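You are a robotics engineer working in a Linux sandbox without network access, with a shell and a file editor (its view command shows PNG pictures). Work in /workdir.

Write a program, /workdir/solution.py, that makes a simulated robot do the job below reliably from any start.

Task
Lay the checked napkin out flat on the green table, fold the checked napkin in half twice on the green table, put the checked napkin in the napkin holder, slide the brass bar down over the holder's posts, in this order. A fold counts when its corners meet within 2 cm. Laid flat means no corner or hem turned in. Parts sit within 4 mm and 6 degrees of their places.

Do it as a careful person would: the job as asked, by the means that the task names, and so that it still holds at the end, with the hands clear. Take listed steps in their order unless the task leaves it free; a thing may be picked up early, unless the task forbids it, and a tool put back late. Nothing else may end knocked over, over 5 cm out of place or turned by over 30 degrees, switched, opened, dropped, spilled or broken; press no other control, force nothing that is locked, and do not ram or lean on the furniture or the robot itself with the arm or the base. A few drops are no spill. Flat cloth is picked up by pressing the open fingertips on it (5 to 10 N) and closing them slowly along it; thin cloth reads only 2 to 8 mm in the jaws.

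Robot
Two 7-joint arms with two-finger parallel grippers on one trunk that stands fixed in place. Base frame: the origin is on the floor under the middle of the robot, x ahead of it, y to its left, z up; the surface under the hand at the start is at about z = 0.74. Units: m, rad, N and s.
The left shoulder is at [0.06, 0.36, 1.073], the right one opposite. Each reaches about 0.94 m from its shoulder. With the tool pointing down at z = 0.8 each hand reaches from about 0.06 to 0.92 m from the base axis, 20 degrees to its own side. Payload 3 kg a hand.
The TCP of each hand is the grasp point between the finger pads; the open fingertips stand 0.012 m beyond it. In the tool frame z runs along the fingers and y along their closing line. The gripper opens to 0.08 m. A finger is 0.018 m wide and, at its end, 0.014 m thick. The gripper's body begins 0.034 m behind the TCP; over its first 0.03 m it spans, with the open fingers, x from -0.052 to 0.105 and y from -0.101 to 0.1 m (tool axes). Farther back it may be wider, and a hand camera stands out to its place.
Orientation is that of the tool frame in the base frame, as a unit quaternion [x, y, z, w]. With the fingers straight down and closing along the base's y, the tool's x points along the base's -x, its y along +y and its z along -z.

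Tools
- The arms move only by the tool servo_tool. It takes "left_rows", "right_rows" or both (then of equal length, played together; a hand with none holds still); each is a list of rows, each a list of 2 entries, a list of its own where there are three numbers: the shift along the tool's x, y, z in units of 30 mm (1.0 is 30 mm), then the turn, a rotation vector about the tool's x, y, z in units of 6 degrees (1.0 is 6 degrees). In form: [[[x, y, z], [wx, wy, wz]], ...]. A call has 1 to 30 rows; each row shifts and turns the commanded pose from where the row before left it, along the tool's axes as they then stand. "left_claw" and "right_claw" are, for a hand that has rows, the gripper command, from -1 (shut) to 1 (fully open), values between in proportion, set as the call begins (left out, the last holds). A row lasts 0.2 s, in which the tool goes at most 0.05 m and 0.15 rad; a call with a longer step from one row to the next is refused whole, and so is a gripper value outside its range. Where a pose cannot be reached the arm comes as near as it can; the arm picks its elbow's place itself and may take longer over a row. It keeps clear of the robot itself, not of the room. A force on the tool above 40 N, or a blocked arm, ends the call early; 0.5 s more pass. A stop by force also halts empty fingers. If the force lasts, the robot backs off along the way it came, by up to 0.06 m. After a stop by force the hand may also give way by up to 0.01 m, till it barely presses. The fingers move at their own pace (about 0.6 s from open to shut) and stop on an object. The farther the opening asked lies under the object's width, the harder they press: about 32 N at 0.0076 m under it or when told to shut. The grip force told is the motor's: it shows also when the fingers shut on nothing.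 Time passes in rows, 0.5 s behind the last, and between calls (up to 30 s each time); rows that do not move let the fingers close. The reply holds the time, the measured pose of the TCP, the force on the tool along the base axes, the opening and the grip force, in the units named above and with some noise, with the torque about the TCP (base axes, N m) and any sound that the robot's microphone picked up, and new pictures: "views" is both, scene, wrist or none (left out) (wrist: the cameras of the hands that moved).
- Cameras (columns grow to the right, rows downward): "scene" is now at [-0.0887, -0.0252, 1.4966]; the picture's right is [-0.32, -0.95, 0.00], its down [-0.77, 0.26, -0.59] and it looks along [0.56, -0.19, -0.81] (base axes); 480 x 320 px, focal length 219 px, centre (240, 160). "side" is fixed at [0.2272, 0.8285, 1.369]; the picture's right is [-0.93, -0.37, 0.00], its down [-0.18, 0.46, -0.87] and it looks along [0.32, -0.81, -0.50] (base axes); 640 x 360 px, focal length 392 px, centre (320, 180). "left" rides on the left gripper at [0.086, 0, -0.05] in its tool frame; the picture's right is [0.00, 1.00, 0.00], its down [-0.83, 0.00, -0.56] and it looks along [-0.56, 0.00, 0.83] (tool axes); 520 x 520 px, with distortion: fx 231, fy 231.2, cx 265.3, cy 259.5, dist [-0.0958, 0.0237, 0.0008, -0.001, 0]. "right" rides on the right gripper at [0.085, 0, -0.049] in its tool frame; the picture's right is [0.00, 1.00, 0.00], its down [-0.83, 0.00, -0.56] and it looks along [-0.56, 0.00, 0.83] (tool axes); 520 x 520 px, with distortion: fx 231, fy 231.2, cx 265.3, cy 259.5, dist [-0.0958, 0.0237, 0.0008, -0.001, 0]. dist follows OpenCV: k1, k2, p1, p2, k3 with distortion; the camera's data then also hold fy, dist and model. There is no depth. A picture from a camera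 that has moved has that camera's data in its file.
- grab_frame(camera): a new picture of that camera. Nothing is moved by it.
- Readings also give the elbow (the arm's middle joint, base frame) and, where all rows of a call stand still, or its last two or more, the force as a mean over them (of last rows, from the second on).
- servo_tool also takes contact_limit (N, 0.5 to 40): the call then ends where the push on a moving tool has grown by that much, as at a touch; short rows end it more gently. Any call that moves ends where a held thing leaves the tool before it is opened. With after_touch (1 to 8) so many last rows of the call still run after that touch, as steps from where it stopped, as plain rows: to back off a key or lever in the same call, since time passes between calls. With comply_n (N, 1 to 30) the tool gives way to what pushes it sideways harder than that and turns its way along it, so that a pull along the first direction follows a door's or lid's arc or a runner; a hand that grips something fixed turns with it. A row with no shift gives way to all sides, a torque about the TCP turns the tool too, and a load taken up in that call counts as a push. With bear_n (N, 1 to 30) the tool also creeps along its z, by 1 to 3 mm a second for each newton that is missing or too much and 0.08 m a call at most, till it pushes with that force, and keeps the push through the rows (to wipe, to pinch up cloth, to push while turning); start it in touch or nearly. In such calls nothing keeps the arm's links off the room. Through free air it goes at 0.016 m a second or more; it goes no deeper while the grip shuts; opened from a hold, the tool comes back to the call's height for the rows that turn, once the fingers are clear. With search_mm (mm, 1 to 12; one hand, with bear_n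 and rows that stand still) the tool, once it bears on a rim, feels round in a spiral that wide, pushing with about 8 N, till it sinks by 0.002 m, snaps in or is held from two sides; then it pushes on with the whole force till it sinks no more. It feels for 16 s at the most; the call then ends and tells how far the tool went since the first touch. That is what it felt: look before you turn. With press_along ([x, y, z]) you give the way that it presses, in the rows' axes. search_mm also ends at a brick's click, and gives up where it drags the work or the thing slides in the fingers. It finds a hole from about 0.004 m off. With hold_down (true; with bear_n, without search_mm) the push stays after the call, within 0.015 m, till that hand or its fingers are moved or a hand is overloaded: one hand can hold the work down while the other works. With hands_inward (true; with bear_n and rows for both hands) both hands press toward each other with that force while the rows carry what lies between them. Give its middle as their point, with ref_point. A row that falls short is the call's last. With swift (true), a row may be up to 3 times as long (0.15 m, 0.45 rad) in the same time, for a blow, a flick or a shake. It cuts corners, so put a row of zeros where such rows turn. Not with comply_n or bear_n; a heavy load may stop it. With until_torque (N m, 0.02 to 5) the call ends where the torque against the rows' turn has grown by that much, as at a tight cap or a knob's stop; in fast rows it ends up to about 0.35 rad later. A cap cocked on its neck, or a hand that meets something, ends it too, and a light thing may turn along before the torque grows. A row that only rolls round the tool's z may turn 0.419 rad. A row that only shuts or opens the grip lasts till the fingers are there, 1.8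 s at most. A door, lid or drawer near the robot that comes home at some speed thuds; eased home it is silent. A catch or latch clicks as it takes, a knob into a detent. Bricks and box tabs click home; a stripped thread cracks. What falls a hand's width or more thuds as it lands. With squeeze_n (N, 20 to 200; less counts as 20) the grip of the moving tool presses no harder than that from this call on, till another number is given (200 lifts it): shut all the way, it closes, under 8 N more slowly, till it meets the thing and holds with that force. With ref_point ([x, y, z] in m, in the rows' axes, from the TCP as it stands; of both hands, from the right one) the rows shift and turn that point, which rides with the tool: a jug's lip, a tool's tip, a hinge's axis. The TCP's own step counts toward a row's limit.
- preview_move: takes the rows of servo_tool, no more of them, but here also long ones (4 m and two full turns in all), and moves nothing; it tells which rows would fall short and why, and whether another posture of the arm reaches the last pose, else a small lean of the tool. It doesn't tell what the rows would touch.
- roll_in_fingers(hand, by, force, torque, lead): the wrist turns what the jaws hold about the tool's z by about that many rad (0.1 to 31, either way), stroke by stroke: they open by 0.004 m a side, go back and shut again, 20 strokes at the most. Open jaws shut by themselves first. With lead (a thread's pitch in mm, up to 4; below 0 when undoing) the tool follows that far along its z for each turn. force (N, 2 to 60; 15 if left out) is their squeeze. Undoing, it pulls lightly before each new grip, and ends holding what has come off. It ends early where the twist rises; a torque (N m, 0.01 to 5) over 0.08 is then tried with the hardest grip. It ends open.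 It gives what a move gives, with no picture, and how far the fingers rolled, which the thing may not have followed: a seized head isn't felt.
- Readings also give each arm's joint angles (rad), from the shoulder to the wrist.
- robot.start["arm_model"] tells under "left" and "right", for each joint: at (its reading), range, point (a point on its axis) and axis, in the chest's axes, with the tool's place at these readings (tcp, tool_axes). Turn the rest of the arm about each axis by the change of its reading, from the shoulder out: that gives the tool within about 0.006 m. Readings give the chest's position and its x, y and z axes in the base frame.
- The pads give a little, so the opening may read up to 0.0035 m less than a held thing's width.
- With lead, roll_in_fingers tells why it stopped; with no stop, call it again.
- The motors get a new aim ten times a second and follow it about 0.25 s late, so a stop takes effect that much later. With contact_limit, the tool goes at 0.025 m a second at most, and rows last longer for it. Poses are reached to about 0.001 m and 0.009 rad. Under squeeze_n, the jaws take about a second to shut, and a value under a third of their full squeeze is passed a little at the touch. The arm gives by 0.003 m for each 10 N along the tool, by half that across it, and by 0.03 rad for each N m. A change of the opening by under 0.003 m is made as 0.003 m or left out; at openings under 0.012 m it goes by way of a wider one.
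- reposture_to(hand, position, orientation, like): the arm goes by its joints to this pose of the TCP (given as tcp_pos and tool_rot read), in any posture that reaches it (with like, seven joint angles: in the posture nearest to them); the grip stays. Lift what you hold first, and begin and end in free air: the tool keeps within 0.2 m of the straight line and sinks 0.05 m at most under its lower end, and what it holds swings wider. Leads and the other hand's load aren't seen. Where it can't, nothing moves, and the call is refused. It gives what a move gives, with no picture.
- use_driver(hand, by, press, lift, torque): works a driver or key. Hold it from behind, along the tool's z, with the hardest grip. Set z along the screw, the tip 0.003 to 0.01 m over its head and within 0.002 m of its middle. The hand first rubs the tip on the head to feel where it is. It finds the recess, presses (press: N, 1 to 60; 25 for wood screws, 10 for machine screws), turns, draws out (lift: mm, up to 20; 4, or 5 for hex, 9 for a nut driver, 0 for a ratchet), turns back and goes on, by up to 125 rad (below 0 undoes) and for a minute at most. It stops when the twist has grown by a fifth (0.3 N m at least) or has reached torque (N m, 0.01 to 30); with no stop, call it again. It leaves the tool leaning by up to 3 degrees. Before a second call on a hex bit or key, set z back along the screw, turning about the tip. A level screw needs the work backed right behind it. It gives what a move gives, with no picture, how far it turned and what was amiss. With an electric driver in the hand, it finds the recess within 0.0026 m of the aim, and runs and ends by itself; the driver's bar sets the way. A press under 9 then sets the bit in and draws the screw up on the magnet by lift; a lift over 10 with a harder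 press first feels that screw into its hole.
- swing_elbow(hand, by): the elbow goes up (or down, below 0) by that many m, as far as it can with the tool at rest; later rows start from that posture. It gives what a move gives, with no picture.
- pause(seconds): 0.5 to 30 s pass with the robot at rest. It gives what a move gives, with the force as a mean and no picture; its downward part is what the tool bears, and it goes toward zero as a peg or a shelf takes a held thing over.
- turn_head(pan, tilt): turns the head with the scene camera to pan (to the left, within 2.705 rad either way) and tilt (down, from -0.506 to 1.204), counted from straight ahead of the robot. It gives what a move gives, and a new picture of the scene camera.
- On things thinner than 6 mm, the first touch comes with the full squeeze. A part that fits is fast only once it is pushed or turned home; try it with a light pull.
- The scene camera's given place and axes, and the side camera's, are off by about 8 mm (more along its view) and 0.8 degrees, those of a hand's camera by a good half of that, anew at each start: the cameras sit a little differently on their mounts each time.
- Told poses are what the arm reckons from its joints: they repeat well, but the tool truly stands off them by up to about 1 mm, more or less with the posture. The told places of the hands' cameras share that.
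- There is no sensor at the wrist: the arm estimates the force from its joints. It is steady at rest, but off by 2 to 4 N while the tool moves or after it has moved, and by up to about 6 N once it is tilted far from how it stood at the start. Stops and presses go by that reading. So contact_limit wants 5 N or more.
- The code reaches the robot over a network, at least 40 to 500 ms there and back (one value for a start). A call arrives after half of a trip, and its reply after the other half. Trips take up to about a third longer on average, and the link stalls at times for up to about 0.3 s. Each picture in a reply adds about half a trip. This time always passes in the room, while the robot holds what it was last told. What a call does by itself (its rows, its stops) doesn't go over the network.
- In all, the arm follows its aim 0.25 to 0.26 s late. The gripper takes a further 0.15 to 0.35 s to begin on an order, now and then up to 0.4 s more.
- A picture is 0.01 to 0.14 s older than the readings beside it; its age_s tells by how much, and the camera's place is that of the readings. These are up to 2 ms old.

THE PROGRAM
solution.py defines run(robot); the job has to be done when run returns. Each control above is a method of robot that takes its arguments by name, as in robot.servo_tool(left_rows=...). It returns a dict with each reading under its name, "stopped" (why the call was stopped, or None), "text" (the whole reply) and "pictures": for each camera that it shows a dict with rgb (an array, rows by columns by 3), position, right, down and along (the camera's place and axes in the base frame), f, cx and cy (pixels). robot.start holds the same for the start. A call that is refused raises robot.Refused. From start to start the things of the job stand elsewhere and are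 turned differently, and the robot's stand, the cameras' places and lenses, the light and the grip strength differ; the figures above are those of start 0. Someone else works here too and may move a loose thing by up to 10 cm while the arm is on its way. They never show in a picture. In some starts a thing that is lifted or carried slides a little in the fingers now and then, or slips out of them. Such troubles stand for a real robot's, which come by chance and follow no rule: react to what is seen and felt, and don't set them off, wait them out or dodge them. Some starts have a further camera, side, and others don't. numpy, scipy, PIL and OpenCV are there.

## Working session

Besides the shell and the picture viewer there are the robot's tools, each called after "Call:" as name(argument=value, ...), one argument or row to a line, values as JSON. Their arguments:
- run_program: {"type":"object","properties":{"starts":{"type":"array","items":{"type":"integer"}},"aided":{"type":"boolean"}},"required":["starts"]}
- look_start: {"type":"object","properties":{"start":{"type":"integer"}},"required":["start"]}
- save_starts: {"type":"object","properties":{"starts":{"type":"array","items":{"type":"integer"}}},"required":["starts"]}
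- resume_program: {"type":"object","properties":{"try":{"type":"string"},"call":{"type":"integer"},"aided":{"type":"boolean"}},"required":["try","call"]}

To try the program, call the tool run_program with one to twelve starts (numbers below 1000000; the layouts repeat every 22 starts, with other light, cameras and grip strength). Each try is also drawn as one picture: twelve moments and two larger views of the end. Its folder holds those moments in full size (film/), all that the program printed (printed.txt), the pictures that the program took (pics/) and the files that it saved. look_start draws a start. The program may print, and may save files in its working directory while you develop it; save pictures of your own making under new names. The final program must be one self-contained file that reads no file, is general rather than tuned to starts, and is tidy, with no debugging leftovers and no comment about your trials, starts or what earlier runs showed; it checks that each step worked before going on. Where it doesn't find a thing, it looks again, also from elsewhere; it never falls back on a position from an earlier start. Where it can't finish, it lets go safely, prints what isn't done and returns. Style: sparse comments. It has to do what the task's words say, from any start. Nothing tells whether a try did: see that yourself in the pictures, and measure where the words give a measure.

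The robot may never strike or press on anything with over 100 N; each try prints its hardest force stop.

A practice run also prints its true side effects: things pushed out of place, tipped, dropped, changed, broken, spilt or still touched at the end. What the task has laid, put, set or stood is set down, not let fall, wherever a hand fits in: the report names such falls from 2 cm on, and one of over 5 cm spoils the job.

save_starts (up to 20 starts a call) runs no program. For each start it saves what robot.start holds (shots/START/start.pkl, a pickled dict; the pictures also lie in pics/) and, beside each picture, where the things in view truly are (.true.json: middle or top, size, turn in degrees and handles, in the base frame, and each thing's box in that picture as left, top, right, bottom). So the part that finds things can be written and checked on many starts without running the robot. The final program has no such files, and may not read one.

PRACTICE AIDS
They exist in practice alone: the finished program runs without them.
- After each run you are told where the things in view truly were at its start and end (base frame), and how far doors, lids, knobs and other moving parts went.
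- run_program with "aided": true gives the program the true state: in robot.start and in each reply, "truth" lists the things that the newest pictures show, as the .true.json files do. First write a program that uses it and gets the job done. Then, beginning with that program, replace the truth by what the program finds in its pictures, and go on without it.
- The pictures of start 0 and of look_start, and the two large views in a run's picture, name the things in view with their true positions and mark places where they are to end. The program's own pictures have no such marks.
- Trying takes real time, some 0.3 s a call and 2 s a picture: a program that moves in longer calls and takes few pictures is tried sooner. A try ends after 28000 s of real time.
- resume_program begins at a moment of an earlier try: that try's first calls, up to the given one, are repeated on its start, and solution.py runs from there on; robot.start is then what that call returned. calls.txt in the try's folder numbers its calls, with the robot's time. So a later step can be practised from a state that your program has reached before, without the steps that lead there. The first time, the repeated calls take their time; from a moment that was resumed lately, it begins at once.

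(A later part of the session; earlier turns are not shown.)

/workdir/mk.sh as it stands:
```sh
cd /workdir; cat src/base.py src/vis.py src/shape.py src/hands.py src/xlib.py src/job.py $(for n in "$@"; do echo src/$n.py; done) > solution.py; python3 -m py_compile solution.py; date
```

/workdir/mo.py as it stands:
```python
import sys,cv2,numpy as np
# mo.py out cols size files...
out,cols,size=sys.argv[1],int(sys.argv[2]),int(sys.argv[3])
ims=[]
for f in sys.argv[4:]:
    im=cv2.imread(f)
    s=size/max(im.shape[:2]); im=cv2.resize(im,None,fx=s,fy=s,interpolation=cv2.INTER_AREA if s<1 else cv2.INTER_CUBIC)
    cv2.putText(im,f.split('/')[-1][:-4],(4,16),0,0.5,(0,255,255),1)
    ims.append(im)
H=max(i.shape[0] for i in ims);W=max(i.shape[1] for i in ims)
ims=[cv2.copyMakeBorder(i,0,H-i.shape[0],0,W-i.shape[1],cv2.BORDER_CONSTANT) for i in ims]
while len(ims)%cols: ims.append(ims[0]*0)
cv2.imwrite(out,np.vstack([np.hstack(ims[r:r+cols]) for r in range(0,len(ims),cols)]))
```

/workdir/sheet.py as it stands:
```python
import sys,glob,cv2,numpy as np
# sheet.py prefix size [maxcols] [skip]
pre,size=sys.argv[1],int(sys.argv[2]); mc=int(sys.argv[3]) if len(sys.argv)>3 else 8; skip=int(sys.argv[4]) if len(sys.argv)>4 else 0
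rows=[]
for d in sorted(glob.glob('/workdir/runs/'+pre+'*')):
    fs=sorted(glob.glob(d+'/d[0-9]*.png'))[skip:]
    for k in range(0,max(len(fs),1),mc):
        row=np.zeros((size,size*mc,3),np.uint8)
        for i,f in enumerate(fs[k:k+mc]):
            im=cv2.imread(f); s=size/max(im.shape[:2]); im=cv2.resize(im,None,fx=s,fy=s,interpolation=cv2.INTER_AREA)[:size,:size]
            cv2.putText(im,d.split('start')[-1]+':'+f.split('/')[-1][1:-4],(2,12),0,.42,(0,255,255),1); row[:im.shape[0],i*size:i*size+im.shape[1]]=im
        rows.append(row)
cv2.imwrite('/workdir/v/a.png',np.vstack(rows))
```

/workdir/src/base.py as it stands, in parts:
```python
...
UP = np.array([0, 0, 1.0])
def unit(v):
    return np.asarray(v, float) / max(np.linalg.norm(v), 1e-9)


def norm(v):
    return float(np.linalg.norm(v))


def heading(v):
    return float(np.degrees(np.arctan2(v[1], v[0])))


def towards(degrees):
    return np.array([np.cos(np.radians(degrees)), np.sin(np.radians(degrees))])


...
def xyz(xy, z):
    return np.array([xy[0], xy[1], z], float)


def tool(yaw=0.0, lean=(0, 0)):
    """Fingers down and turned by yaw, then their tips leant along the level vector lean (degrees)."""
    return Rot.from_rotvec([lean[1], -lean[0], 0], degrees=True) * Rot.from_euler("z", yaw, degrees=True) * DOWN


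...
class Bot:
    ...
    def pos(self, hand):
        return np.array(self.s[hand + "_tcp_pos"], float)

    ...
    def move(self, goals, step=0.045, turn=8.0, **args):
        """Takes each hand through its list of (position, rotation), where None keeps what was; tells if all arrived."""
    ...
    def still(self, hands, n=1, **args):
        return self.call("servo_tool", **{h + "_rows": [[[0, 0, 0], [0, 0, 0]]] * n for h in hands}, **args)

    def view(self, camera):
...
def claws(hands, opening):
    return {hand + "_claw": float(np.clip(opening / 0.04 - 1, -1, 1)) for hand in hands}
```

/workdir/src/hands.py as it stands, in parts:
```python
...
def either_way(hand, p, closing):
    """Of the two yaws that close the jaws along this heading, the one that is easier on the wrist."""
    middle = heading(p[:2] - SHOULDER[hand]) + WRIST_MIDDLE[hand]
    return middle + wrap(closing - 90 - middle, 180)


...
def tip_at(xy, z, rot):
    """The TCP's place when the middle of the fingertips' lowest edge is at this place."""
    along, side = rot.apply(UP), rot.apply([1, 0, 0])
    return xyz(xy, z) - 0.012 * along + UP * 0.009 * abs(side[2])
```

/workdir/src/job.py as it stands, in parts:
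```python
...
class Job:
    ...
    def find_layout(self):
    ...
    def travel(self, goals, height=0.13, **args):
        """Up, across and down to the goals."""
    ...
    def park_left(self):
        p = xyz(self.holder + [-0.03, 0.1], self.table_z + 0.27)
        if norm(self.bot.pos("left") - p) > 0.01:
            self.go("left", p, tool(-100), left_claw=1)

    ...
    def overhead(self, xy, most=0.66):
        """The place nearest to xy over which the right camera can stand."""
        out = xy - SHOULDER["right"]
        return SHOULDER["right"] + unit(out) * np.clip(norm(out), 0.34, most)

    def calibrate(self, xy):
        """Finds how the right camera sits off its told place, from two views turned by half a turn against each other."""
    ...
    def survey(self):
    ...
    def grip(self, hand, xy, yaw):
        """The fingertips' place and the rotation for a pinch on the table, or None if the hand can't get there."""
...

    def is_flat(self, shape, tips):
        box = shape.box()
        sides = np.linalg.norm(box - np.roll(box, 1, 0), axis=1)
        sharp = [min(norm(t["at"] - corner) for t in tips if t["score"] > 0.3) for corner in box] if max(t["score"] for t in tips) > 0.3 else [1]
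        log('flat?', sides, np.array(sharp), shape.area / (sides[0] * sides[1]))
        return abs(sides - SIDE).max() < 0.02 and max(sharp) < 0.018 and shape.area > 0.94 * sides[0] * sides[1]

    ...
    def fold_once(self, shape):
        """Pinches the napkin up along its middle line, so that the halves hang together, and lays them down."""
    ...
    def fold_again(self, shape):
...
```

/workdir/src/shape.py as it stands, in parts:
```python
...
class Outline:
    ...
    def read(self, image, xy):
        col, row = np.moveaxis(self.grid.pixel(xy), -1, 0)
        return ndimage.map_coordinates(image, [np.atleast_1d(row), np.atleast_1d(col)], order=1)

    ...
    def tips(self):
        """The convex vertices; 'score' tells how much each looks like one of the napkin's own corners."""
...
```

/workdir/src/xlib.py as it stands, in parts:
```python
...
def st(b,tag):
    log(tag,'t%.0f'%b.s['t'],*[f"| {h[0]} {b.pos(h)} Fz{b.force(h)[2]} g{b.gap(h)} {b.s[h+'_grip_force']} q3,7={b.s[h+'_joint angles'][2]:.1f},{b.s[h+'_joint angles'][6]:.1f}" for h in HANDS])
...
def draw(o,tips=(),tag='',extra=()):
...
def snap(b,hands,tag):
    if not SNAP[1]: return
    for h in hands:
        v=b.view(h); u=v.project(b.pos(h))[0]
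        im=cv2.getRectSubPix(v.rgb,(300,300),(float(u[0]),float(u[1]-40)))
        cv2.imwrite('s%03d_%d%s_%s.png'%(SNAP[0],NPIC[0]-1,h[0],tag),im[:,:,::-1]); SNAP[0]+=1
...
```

View /workdir/v/b.png

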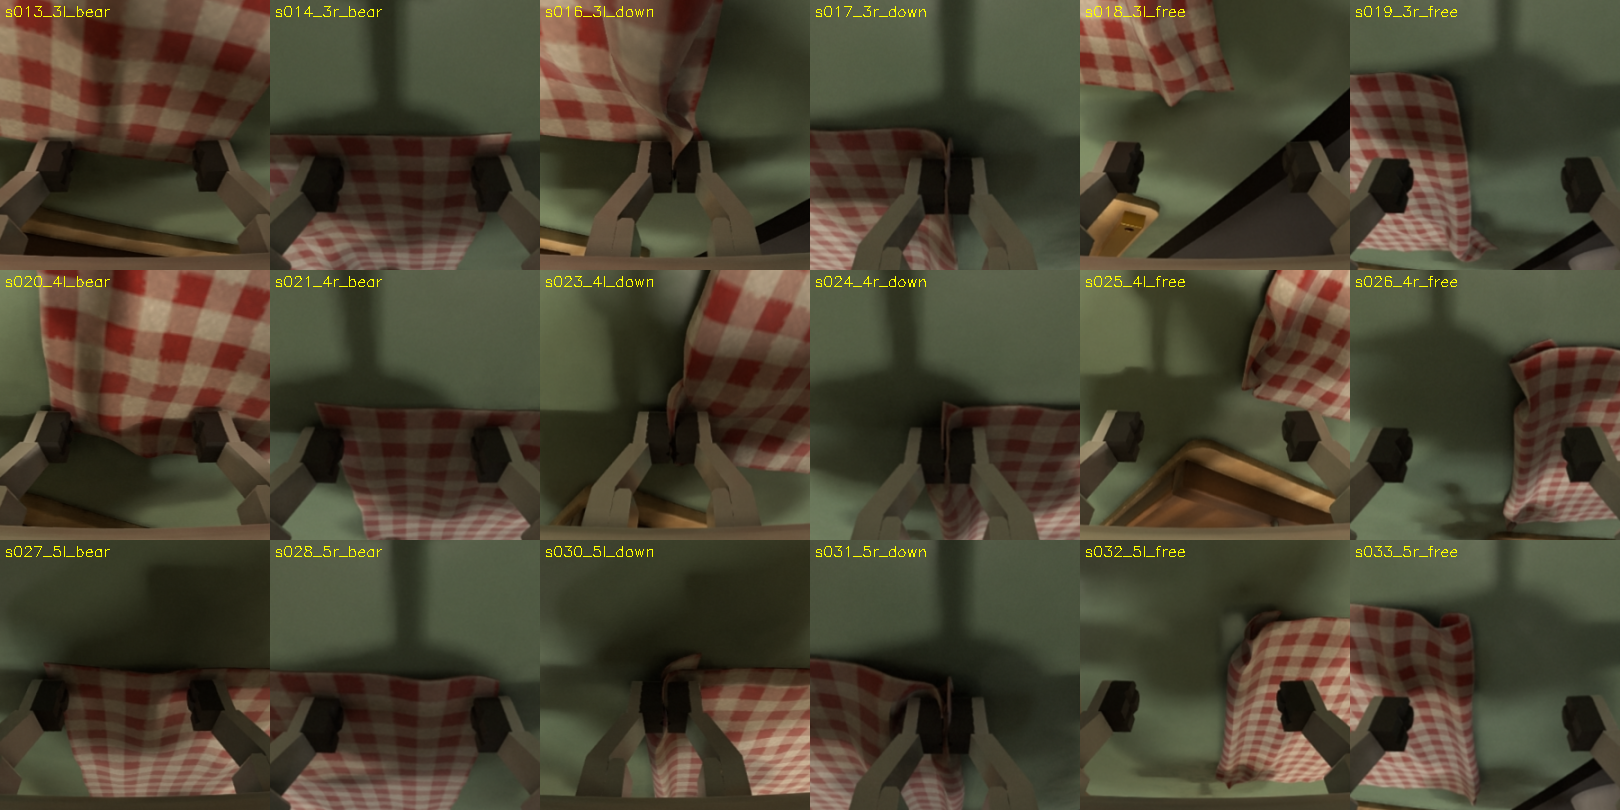

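```bash
cd /workdir && python3 - <<'EOF'
s=open('src/job.py').read()
s=s.replace('''    def is_flat(self, shape, tips):''','''    def stroke(self, grips, shifts, opening=0.08, press=5):
        """Presses the fingertips on the cloth and draws it over the table."""
        bot = self.bot
        if self.travel({hand: (tip_at(xy, self.table_z + 0.05, rot), rot) for hand, (xy, rot) in grips.items()}, **claws(grips, opening)):
            bot.move({hand: (tip_at(xy, self.table_z + 0.004, rot), rot) for hand, (xy, rot) in grips.items()}, step=0.015)
            bot.still(grips, 4, bear_n=press); st(bot, 'press')
            bot.move({hand: (bot.pos(hand) + xyz(shifts[hand], 0), None) for hand in grips}, step=0.01, bear_n=press); st(bot, 'drawn')
            bot.move({hand: (bot.pos(hand) + 0.05 * UP, None) for hand in grips}, step=0.025)

    def is_flat(self, shape, tips):''')
open('src/job.py','w').write(s)
EOF
cat > src/e8.py <<'EOF'
def run(robot):
    j=Job(robot); j.holder=np.array([.442,-.07]); b=j.bot
    b.view('scene'); j.find_layout(); j.park_left()
    j.calibrate(j.overhead(j.last_seen,.58))
    u=towards(20)
    for sg,d in ((1,.08),(-1,.08)):
        sh=j.survey(); draw(sh,sh.tips(),'pre'); j.is_flat(sh,sh.tips())
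        box=sh.box(); mids=(box+np.roll(box,1,0))/2; m=mids[np.argmax(mids@u*sg)]; out=unit(m-box.mean(0))
        xy=m-.03*out
        j.stroke({'right':j.grip('right',xy,either_way('right',xy,heading(out)+90))},{'right':d*out})
    sh=j.survey(); draw(sh,sh.tips(),'flat'); j.is_flat(sh,sh.tips())
    if j.fold_once(sh):
        sh=j.survey(); draw(sh,sh.tips(),'fold1')
        if j.fold_again(sh):
            sh=j.survey(); draw(sh,sh.tips(),'fold2')
EOF
sh mk.sh e8; tail -3 runs/011_start18/calls.txt | cut -c1-200; tail -3 runs/011_start20/calls.txt | cut -c1-200
```

```text
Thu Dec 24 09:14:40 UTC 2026
120 252.5 s servo_tool
121 256.9 s servo_tool
122 257.2 s grab_frame
118 274.9 s servo_tool
119 279.3 s servo_tool
120 279.7 s grab_frame
```

Call:
resume_program(
  try="011_start18",
  call=122,
  aided=true,
)

```text
start 18: the program ran to its end; ended at 361 s after 56 calls; force stops 1, the hardest at 40 N; side effects: none; picture: runs/012_start18/film.png
truly, at the start (base frame, m): checked napkin middle [0.545, -0.715, 0.764], its own corners [[0.604, -0.633, 0.741], [0.605, -0.749, 0.742], [0.565, -0.757, 0.748], [0.413, -0.642, 0.741]], 27% lying open; green table top [0.596, -0.3, 0.74], turned -90.0 degrees; napkin holder top [0.442, -0.02, 0.756], turned -90.0 degrees; brass bar middle [0.277, -0.02, 0.757], turned -90.0 degrees; napkin holder middle [0.442, -0.02, 0.784], turned -90.0 degrees; slim maple board middle [0.405, -0.02, 0.745], turned -90.0 degrees
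truly, at the end (base frame, m): checked napkin middle [0.479, -0.48, 0.751], its own corners [[0.563, -0.425, 0.741], [0.437, -0.484, 0.741], [0.368, -0.369, 0.741], [0.561, -0.434, 0.751]], 34% lying open; green table top [0.596, -0.3, 0.74], turned -90.0 degrees; napkin holder top [0.442, -0.02, 0.756], turned -90.0 degrees; brass bar middle [0.277, -0.02, 0.757], turned -90.0 degrees; napkin holder middle [0.442, -0.02, 0.784], turned -90.0 degrees; slim maple board middle [0.405, -0.02, 0.745], turned -90.0 degrees
```

Call:
resume_program(
  try="011_start20",
  call=120,
  aided=true,
)

```text
start 20: the program ran to its end; ended at 399 s after 58 calls; force stops 0; side effects: none; picture: runs/013_start20/film.png
truly, at the start (base frame, m): checked napkin middle [0.613, -0.717, 0.764], its own corners [[0.687, -0.67, 0.741], [0.647, -0.777, 0.741], [0.598, -0.821, 0.782], [0.528, -0.636, 0.741]], 23% lying open; green table top [0.646, -0.3, 0.74], turned -90.0 degrees; napkin holder top [0.492, -0.02, 0.756], turned -90.0 degrees; brass bar middle [0.327, -0.02, 0.757], turned -90.0 degrees; napkin holder middle [0.492, -0.02, 0.784], turned -90.0 degrees; slim maple board middle [0.455, -0.02, 0.745], turned -90.0 degrees
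truly, at the end (base frame, m): checked napkin middle [0.551, -0.472, 0.754], its own corners [[0.46, -0.367, 0.741], [0.535, -0.488, 0.741], [0.605, -0.397, 0.741], [0.612, -0.391, 0.741]], 27% lying open; green table top [0.646, -0.3, 0.74], turned -90.0 degrees; napkin holder top [0.492, -0.02, 0.756], turned -90.0 degrees; brass bar middle [0.327, -0.02, 0.757], turned -90.0 degrees; napkin holder middle [0.492, -0.02, 0.784], turned -90.0 degrees; slim maple board middle [0.455, -0.02, 0.745], turned -90.0 degrees
```

```bash
cd /workdir; python3 sheet.py '01[23]' 300 5; grep -h -E "K call|flat\?|!!|press|drawn|shut|lift" runs/01[23]_*/log.txt | cut -c1-230; ls runs/012*/ | tr '\n' ' '
```

```text
     K call 7 real 351 [[0.665, -0.571, 0.741], [0.41, -0.623, 0.74], [0.321, -0.319, 0.745], [0.562, -0.261, 0.75]] 0.84 top 0.764 
flat? [0.301 0.352 0.301 0.352] [0.006 0.295 0.006 0.017] 0.9380887353412285
press t278 | l [0.412 0.079 1.012] Fz-0.5 g0.0798 0.0 q3,7=0.4,-1.2 | r [ 0.596 -0.41   0.753] Fz4.8 g0.08 0.1 q3,7=0.0,-0.4
drawn t280 | l [0.412 0.079 1.012] Fz-1.1 g0.0798 0.1 q3,7=0.4,-1.2 | r [ 0.672 -0.387  0.753] Fz5.0 g0.08 0.1 q3,7=0.0,-0.3
     K call 14 real 362 [[0.736, -0.549, 0.741], [0.442, -0.609, 0.741], [0.325, -0.322, 0.741], [0.629, -0.24, 0.75]] 0.92 top 0.757 
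flat? [0.348 0.343 0.348 0.343] [0.001 0.035 0.01  0.021] 0.9108283967075351
press t290 | l [0.412 0.08  1.012] Fz0.3 g0.0798 0.0 q3,7=0.4,-1.2 | r [ 0.398 -0.472  0.754] Fz0.6 g0.08 0.1 q3,7=0.0,-0.8
   !! 18 servo_tool 291.4 stopped in row 1 (right hand): the force on the tool passed its limit at 40 N (the readings are from after the stop); the commanded pose is now the measured one
drawn t291 | l [0.412 0.079 1.012] Fz-0.1 g0.0798 0.2 q3,7=0.4,-1.2 | r [ 0.398 -0.472  0.754] Fz1.1 g0.08 0.1 q3,7=-0.0,-0.8
     K call 21 real 372 [[0.736, -0.549, 0.741], [0.442, -0.609, 0.741], [0.325, -0.325, 0.741], [0.629, -0.24, 0.75]] 0.91 top 0.755 
flat? [0.349 0.343 0.349 0.343] [0.002 0.035 0.01  0.022] 0.905707144579482
shut t311 | l [ 0.493 -0.293  0.754] Fz7.9 g0.0021 42.1 q3,7=0.3,-0.2 | r [ 0.579 -0.573  0.753] Fz9.5 g0.0027 8.0 q3,7=0.0,-2.2
lift t313 | l [ 0.492 -0.292  0.778] Fz-2.7 g0.0021 41.5 q3,7=0.3,-0.2 | r [ 0.578 -0.573  0.779] Fz-0.8 g0.0027 7.4 q3,7=0.0,-2.2
     K call 41 real 425 [[0.585, -0.588, 0.741], [0.573, -0.565, 0.741], [0.501, -0.257, 0.741], [0.488, -0.274, 0.752]] 0.48 top 0.775 
shut t346 | l [0.412 0.079 1.01 ] Fz-0.9 g0.0796 0.1 q3,7=0.3,-1.1 | r [ 0.478 -0.444  0.754] Fz3.0 g0.0021 7.7 q3,7=0.1,-0.4
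lift t347 | l [0.413 0.079 1.009] Fz-1.0 g0.0796 0.1 q3,7=0.3,-1.1 | r [ 0.477 -0.444  0.78 ] Fz-0.2 g0.0019 6.5 q3,7=0.1,-0.4
     K call 56 real 478 [[0.563, -0.425, 0.741], [0.437, -0.484, 0.741], [0.368, -0.369, 0.741], [0.561, -0.434, 0.751]] 0.34 top 0.793 
     K call 7 real 473 [[0.357, -0.325, 0.741], [0.489, -0.62, 0.741], [0.716, -0.543, 0.741], [0.597, -0.251, 0.741]] 0.82 top 0.764 
flat? [0.299 0.334 0.299 0.334] [0.003 0.029 0.27  0.3  ] 0.9333535839267102
press t303 | l [0.461 0.079 1.009] Fz2.2 g0.0795 0.0 q3,7=0.5,-1.2 | r [ 0.662 -0.387  0.754] Fz4.3 g0.0799 0.1 q3,7=-0.1,-0.5
drawn t305 | l [0.461 0.079 1.009] Fz2.3 g0.0795 0.0 q3,7=0.5,-1.2 | r [ 0.738 -0.36   0.754] Fz4.1 g0.0799 0.0 q3,7=-0.1,-0.4
     K call 14 real 493 [[0.43, -0.302, 0.741], [0.549, -0.597, 0.741], [0.778, -0.513, 0.741], [0.669, -0.225, 0.741]] 0.84 top 0.757 
flat? [0.301 0.333 0.301 0.333] [0.001 0.016 0.005 0.301] 0.9588828945580218
press t316 | l [0.461 0.079 1.009] Fz2.5 g0.0795 0.1 q3,7=0.5,-1.2 | r [ 0.511 -0.445  0.754] Fz2.3 g0.0799 0.1 q3,7=-0.1,-0.7
drawn t319 | l [0.461 0.079 1.009] Fz2.5 g0.0795 0.0 q3,7=0.5,-1.2 | r [ 0.437 -0.472  0.753] Fz7.2 g0.0799 0.0 q3,7=-0.0,-0.8
     K call 23 real 513 [[0.359, -0.325, 0.741], [0.482, -0.623, 0.741], [0.778, -0.513, 0.747], [0.605, -0.242, 0.742]] 0.88 top 0.76 
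flat? [0.336 0.331 0.336 0.331] [0.002 0.018 0.318 0.039] 0.90310145089377
shut t343 | l [ 0.521 -0.29   0.755] Fz8.8 g0.0026 7.8 q3,7=0.3,-0.1 | r [ 0.615 -0.557  0.753] Fz7.1 g0.0023 11.3 q3,7=0.0,-2.2
lift t344 | l [ 0.52  -0.289  0.78 ] Fz0.7 g0.0023 6.2 q3,7=0.3,-0.1 | r [ 0.615 -0.556  0.78 ] Fz-0.5 g0.0023 11.1 q3,7=0.0,-2.2
     K call 43 real 592 [[0.526, -0.247, 0.741], [0.622, -0.547, 0.743], [0.673, -0.545, 0.747], [0.542, -0.24, 0.741]] 0.53 top 0.757 
shut t382 | l [0.461 0.08  1.011] Fz0.7 g0.0799 0.1 q3,7=0.4,-1.2 | r [ 0.536 -0.425  0.754] Fz7.6 g0.002 8.3 q3,7=0.0,-0.4
lift t384 | l [0.461 0.08  1.011] Fz0.8 g0.0799 0.1 q3,7=0.4,-1.2 | r [ 0.535 -0.425  0.78 ] Fz-0.6 g0.002 8.7 q3,7=0.1,-0.4
     K call 58 real 667 [[0.46, -0.367, 0.741], [0.535, -0.488, 0.741], [0.605, -0.397, 0.741], [0.612, -0.391, 0.741]] 0.27 top 0.784 
calls.txt d00_pre.png d01_pre.png d02_flat.png d03_fold1.png d04_fold2.png film film.png h002_2.png h008_3.png log.txt pics printed.txt s000_2l_bear.png s001_2r_bear.png s003_2l_down.png s004_2r_down.png s005_2l_free.png s006_2r_free.png s007_3r_bear.png s009_3r_down.png s010_3r_free.png solution.py 
```

View /workdir/v/a.png

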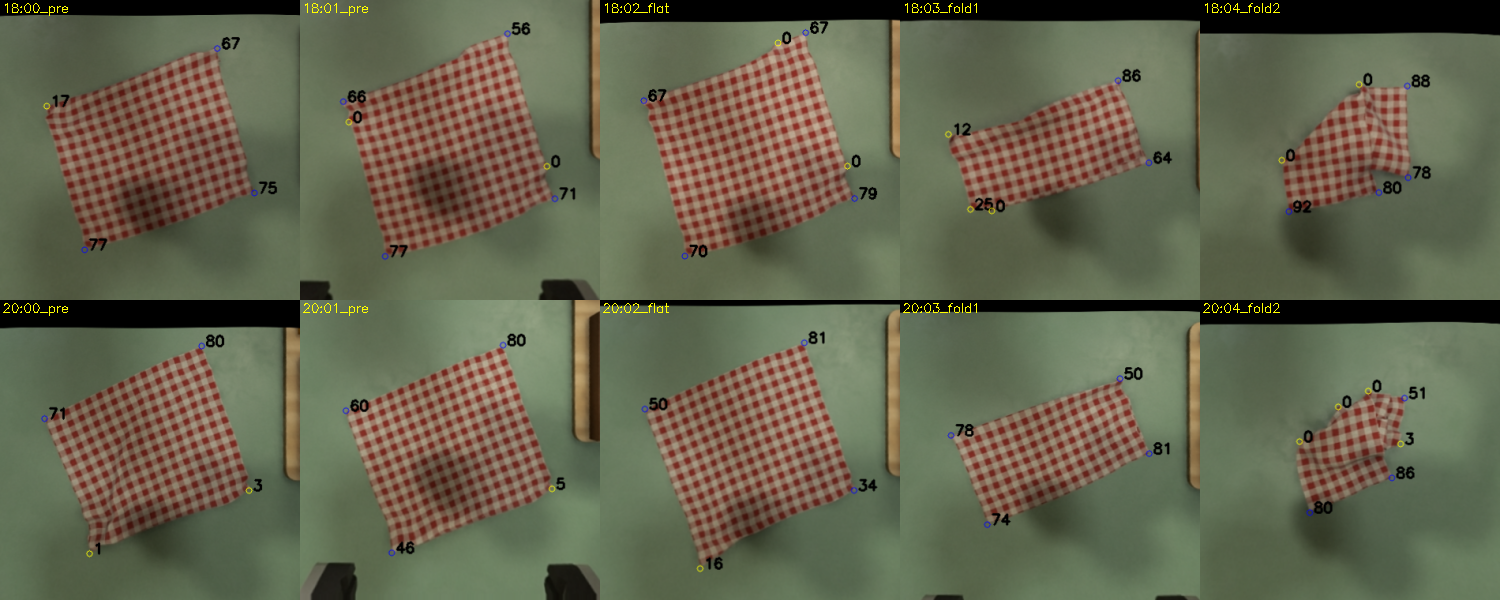

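```bash
cd /workdir && tail -2 runs/012_start18/calls.txt; grep -n grab runs/012_start18/calls.txt | tail -12 | tr '\n' ' '; python3 mo.py v/b.png 5 300 runs/012_start18/s00[0-7]* runs/012_start18/s009* runs/012_start18/h008*
cat > src/e9.py <<'EOF'
def bench(j,xy,closing,opening,press,follow=0,tilt=0,tag=''):
    """closing: heading toward the outer finger"""
    b=j.bot; c=towards(closing); H=['right']
    rot=tool(either_way('right',xy,closing),-tilt*c)
    j.travel({'right':(tip_at(xy,.79,rot),rot)},**claws(H,opening))
    b.move({'right':(tip_at(xy,.745,rot),rot)},step=.015)
    b.still(H,5,bear_n=press); st(b,tag+' bear'); snap(b,H,tag+'bear')
    if follow:
        for o in np.arange(opening-.012,.005,-.012):
            b.move({'right':[(b.pos('right')-xyz(.006*follow*c,0)*k/3,None) for k in (1,2,3,3)]},bear_n=press,**claws(H,o)); st(b,'  %.3f'%o)
        snap(b,H,tag+'mid')
    b.still(H,1,bear_n=press,**claws(H,0)); st(b,'shut'); snap(b,H,tag+'shut')
    p=b.pos('right')
    b.move({'right':(p+.05*UP,None)},step=.0125); st(b,'lift'); snap(b,H,tag+'lift')
    b.move({'right':(p+.003*UP,None)},step=.0125)
    b.still(H,1,**claws(H,opening)); b.move({'right':(p+.05*UP,None)},step=.025); snap(b,H,tag+'free')
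def strip(j):
    sh=j.survey(); draw(sh,sh.tips(),'strip')
    box=sh.box(); al=max(box[1]-box[0],box[2]-box[1],key=norm); al=al*np.sign(al[1]); return sh,box.mean(0),unit(al),norm(al)
def edge(sh,c,d):
    s=np.arange(0,.25,.001); return c+d*s[np.argmax(sh.read(sh.depth,c+np.outer(s,d))<0)]
def setup(robot):
    j=Job(robot); b=j.bot
    b.view('scene'); j.find_layout(); j.park_left()
    j.calibrate(j.overhead(j.last_seen,.58)); return j
def run(robot):
    j=setup(robot)
    sh,c,a,L=strip(j)
    bench(j,edge(sh,c,a)-.024*a,heading(a),.06,8,follow=1,tilt=2,tag='edgeF')
    bench(j,edge(sh,c,-a)+.024*a,heading(-a),.06,8,tag='edge')
    sh,c,a,L=strip(j)
    bench(j,c,heading(a),.07,20,tag='hard')
    strip(j)
EOF
sh mk.sh e9
```

```text
177 360.4 s servo_tool
178 360.7 s grab_frame
148:148 305.1 s grab_frame 152:152 315.0 s grab_frame 154:154 318.6 s grab_frame 155:155 319.0 s grab_frame 158:158 322.6 s grab_frame 159:159 323.0 s grab_frame 163:163 333.3 s grab_frame 167:167 339.8 s grab_frame 171:171 350.3 s grab_frame 173:173 354.3 s grab_frame 176:176 357.7 s grab_frame 178:178 360.7 s grab_frame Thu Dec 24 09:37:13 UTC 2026
```

View /workdir/v/b.png

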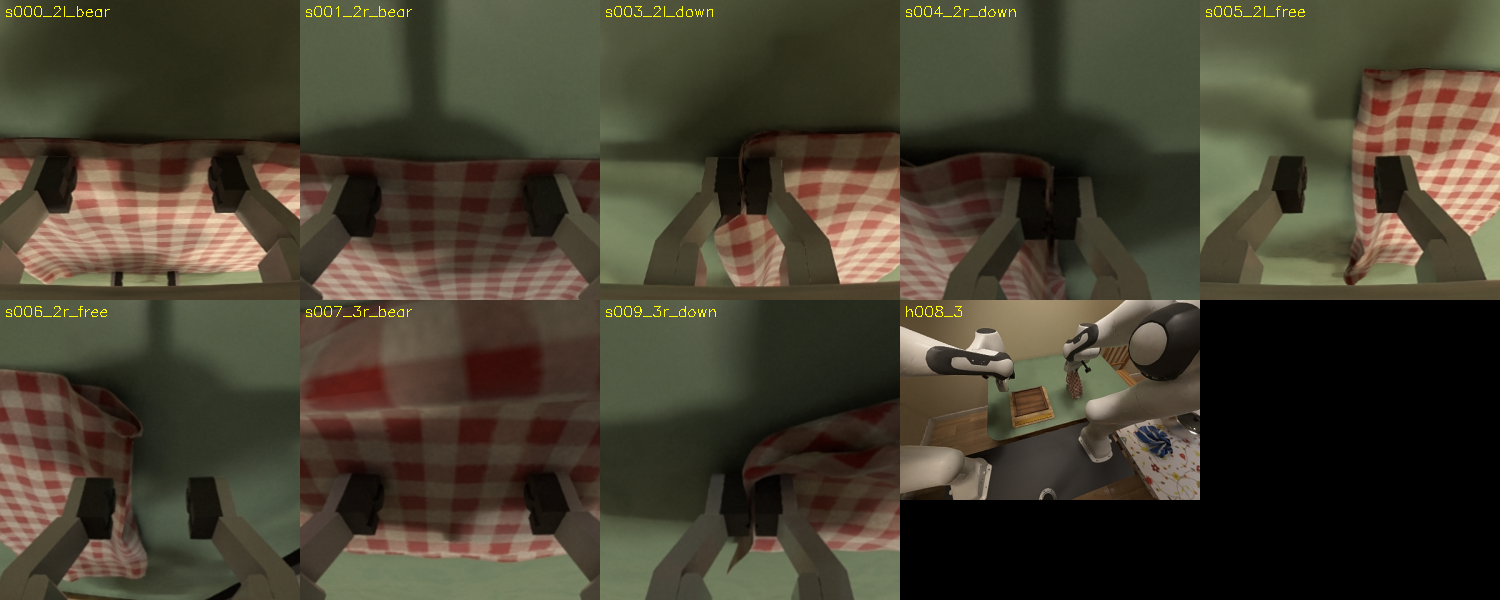

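Call:
resume_program(
  try="012_start18",
  call=163,
  aided=true,
)

```text
start 18: the program ran to its end; ended at 421 s after 52 calls; force stops 2, the hardest at 40 N; side effects: none; picture: runs/014_start18/film.png
truly, at the start (base frame, m): checked napkin middle [0.545, -0.715, 0.764], its own corners [[0.604, -0.633, 0.741], [0.605, -0.749, 0.742], [0.565, -0.757, 0.748], [0.413, -0.642, 0.741]], 27% lying open; green table top [0.596, -0.3, 0.74], turned -90.0 degrees; napkin holder top [0.442, -0.02, 0.756], turned -90.0 degrees; brass bar middle [0.277, -0.02, 0.757], turned -90.0 degrees; napkin holder middle [0.442, -0.02, 0.784], turned -90.0 degrees; slim maple board middle [0.405, -0.02, 0.745], turned -90.0 degrees
truly, at the end (base frame, m): checked napkin middle [0.488, -0.467, 0.747], its own corners [[0.591, -0.57, 0.752], [0.594, -0.562, 0.741], [0.518, -0.307, 0.751], [0.532, -0.34, 0.749]], 39% lying open; green table top [0.596, -0.3, 0.74], turned -90.0 degrees; napkin holder top [0.442, -0.02, 0.756], turned -90.0 degrees; brass bar middle [0.277, -0.02, 0.757], turned -90.0 degrees; napkin holder middle [0.442, -0.02, 0.784], turned -90.0 degrees; slim maple board middle [0.405, -0.02, 0.745], turned -90.0 degrees
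```

```bash
cd /workdir; d=$(ls -d runs/* | tail -1); grep -E "K call|!!|bear|^  0|shut|lift" $d/log.txt | sed 's/| l.*| r/r/' | cut -c1-150; python3 mo.py v/b.png 6 260 $d/s* $d/d*
```

```text
     K call 7 real 110 [[0.585, -0.588, 0.741], [0.573, -0.565, 0.741], [0.501, -0.257, 0.741], [0.488, -0.274, 0.752]] 0.48 top 0.775 
edgeF bear t355 r [ 0.428 -0.299  0.753] Fz8.8 g0.0594 0.1 q3,7=0.1,0.4
  0.048 t357 r [ 0.429 -0.304  0.753] Fz8.1 g0.049 2.5 q3,7=0.1,0.4
  0.036 t358 r [ 0.432 -0.309  0.753] Fz7.5 g0.0362 0.8 q3,7=0.1,0.4
  0.024 t360 r [ 0.434 -0.317  0.753] Fz3.3 g0.0229 0.0 q3,7=0.1,0.4
  0.012 t362 r [ 0.436 -0.322  0.753] Fz4.4 g0.0127 7.5 q3,7=0.1,0.4
shut t364 r [ 0.436 -0.323  0.754] Fz10.9 g0.0027 42.1 q3,7=0.1,0.4
lift t367 r [ 0.436 -0.323  0.802] Fz-1.2 g0.0027 41.8 q3,7=0.4,0.1
edge bear t380 r [ 0.524 -0.582  0.753] Fz7.6 g0.0598 0.8 q3,7=0.2,-0.6
shut t386 r [ 0.524 -0.583  0.754] Fz7.9 g0.0048 4.7 q3,7=0.2,-0.6
lift t388 r [ 0.523 -0.582  0.799] Fz-1.0 g0.0019 42.5 q3,7=0.2,-0.6
     K call 38 real 218 [[0.588, -0.593, 0.75], [0.586, -0.586, 0.741], [0.485, -0.28, 0.749], [0.497, -0.305, 0.75]] 0.46 top 0.769 
   !! 41 servo_tool 402.5 stopped in row 3 (right hand): the force on the tool passed its limit at 40 N (the readings are from after the stop); the co
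hard bear t402 r [ 0.479 -0.464  0.754] Fz-0.2 g0.0696 0.0 q3,7=0.2,-0.3
shut t409 r [ 0.481 -0.464  0.754] Fz18.6 g0.0032 14.0 q3,7=0.2,-0.3
lift t411 r [ 0.48  -0.464  0.795] Fz-0.7 g0.0024 11.0 q3,7=0.3,-0.4
     K call 52 real 273 [[0.591, -0.57, 0.752], [0.594, -0.562, 0.741], [0.518, -0.307, 0.751], [0.532, -0.34, 0.749]] 0.39 top 0.784 Traceback (most recent call last):
  File "/workdir/mo.py", line 7, in <module>
    s=size/max(im.shape[:2]); im=cv2.resize(im,None,fx=s,fy=s,interpolation=cv2.INTER_AREA if s<1 else cv2.INTER_CUBIC)
               ^^^^^^^^
AttributeError: 'NoneType' object has no attribute 'shape'
```

View /workdir/v/b.png

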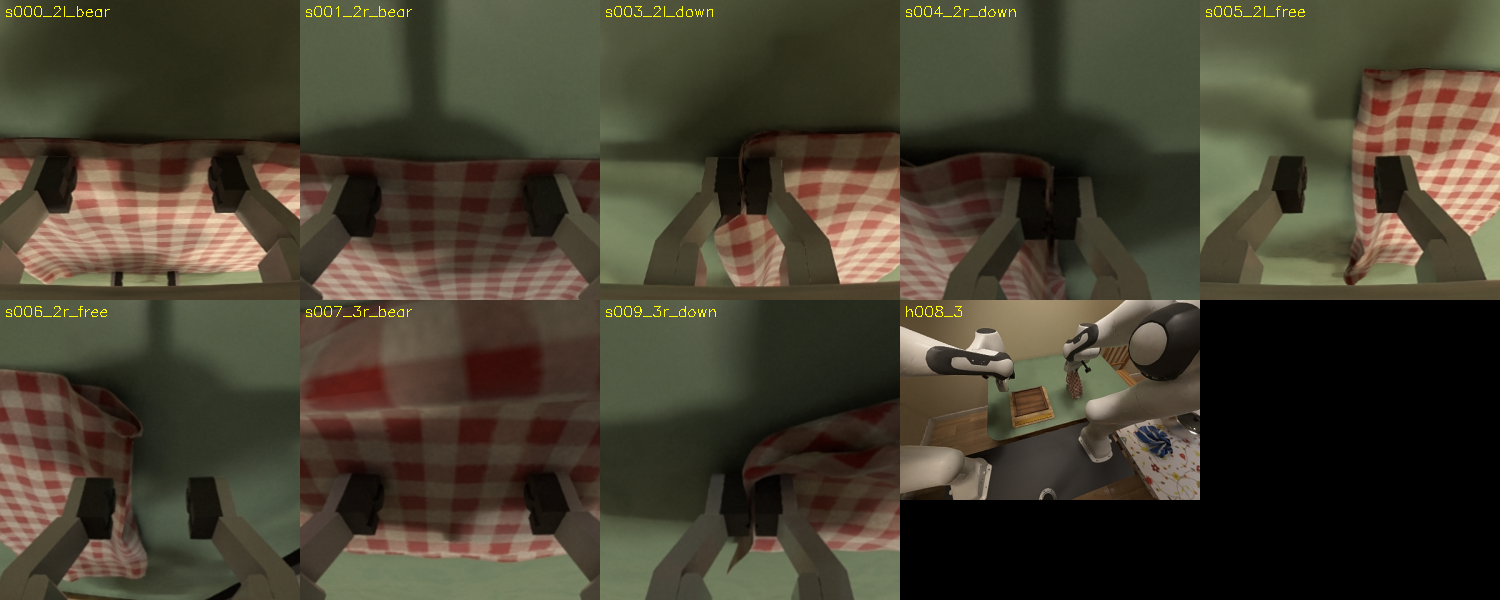

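```bash
cd /workdir && d=$(ls -d runs/* | tail -1); python3 mo.py v/b.png 6 260 $d/s0* $d/d0*
```

```text
(no output)
```

View /workdir/v/b.png

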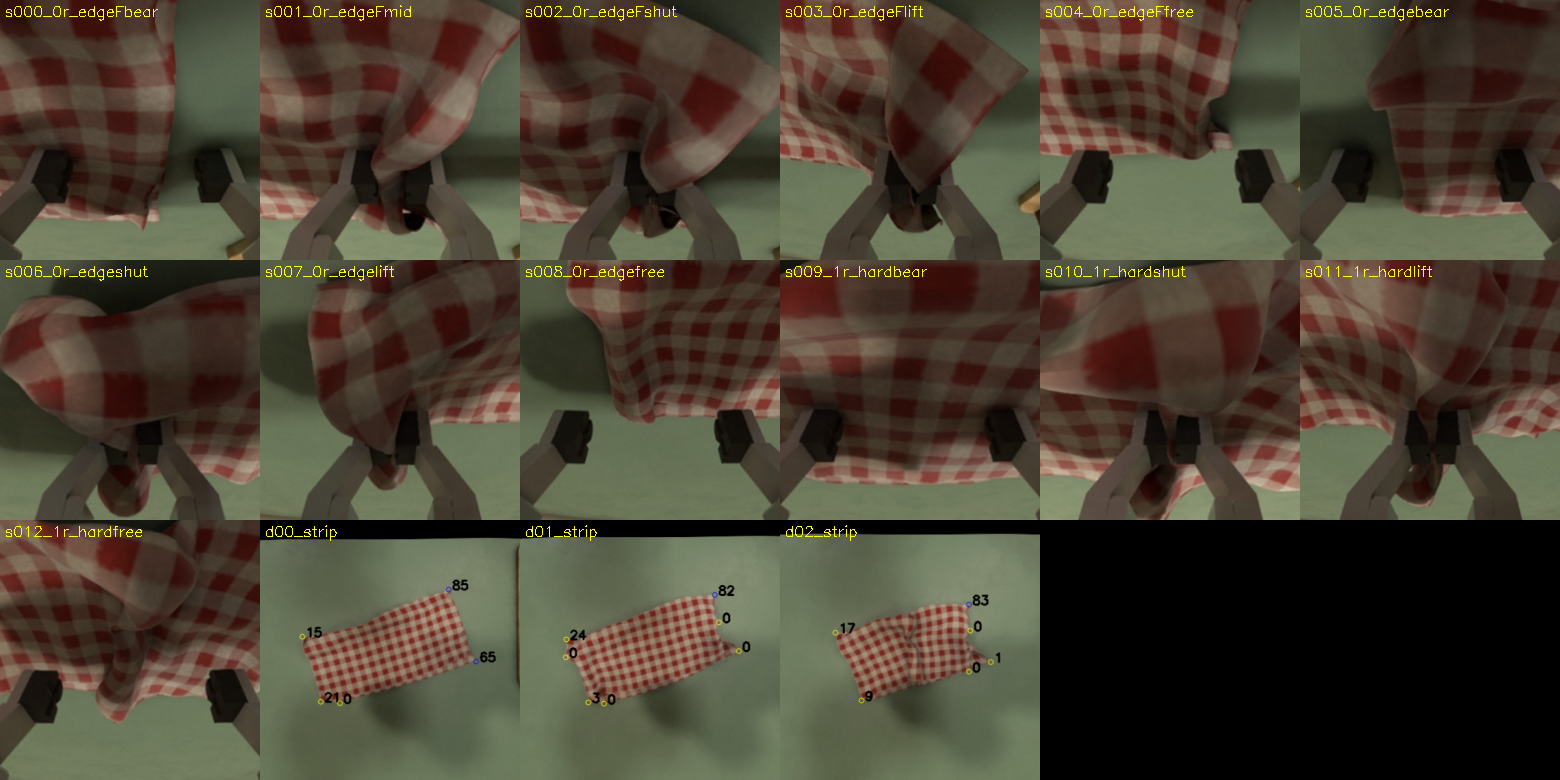

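```bash
cd /workdir && ls runs/012_start18/film runs/012_start18/pics | tr '\n' ' ' | cut -c1-900; python3 - <<'EOF'
import cv2,numpy as np
ims=[]
for r in ('012_start18','013_start20'):
    a=cv2.imread(f'/workdir/runs/{r}/h008_3.png'); ims.append(cv2.resize(a[50:200,200:350],(450,450),interpolation=cv2.INTER_CUBIC))
    ims.append(cv2.resize(cv2.imread(f'/workdir/runs/{r}/s010_3r_free.png'),(450,450)))
cv2.imwrite('/workdir/v/b.png',np.hstack(ims))
EOF
```

```text
runs/012_start18/film: 00_0s.png 01_21s.png 02_49s.png 03_66s.png 04_94s.png 05_111s.png 06_148s.png 07_175s.png 08_223s.png 09_258s.png 10_315s.png 11_361s.png  runs/012_start18/pics: 153_right.json 153_right.png 154_scene.json 154_scene.png 156_right.json 156_right.png 158_right.json 158_right.png 161_right.json 161_right.png 168_right.json 168_right.png 176_right.json 176_right.png 181_left.json 181_left.png 182_right.json 182_right.png 186_scene.json 186_scene.png 188_left.json 188_left.png 189_right.json 189_right.png 192_left.json 192_left.png 193_right.json 193_right.png 198_right.json 198_right.png 202_right.json 202_right.png 206_scene.json 206_scene.png 208_right.json 208_right.png 211_right.json 211_right.png 213_right.json 213_right.png 
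```

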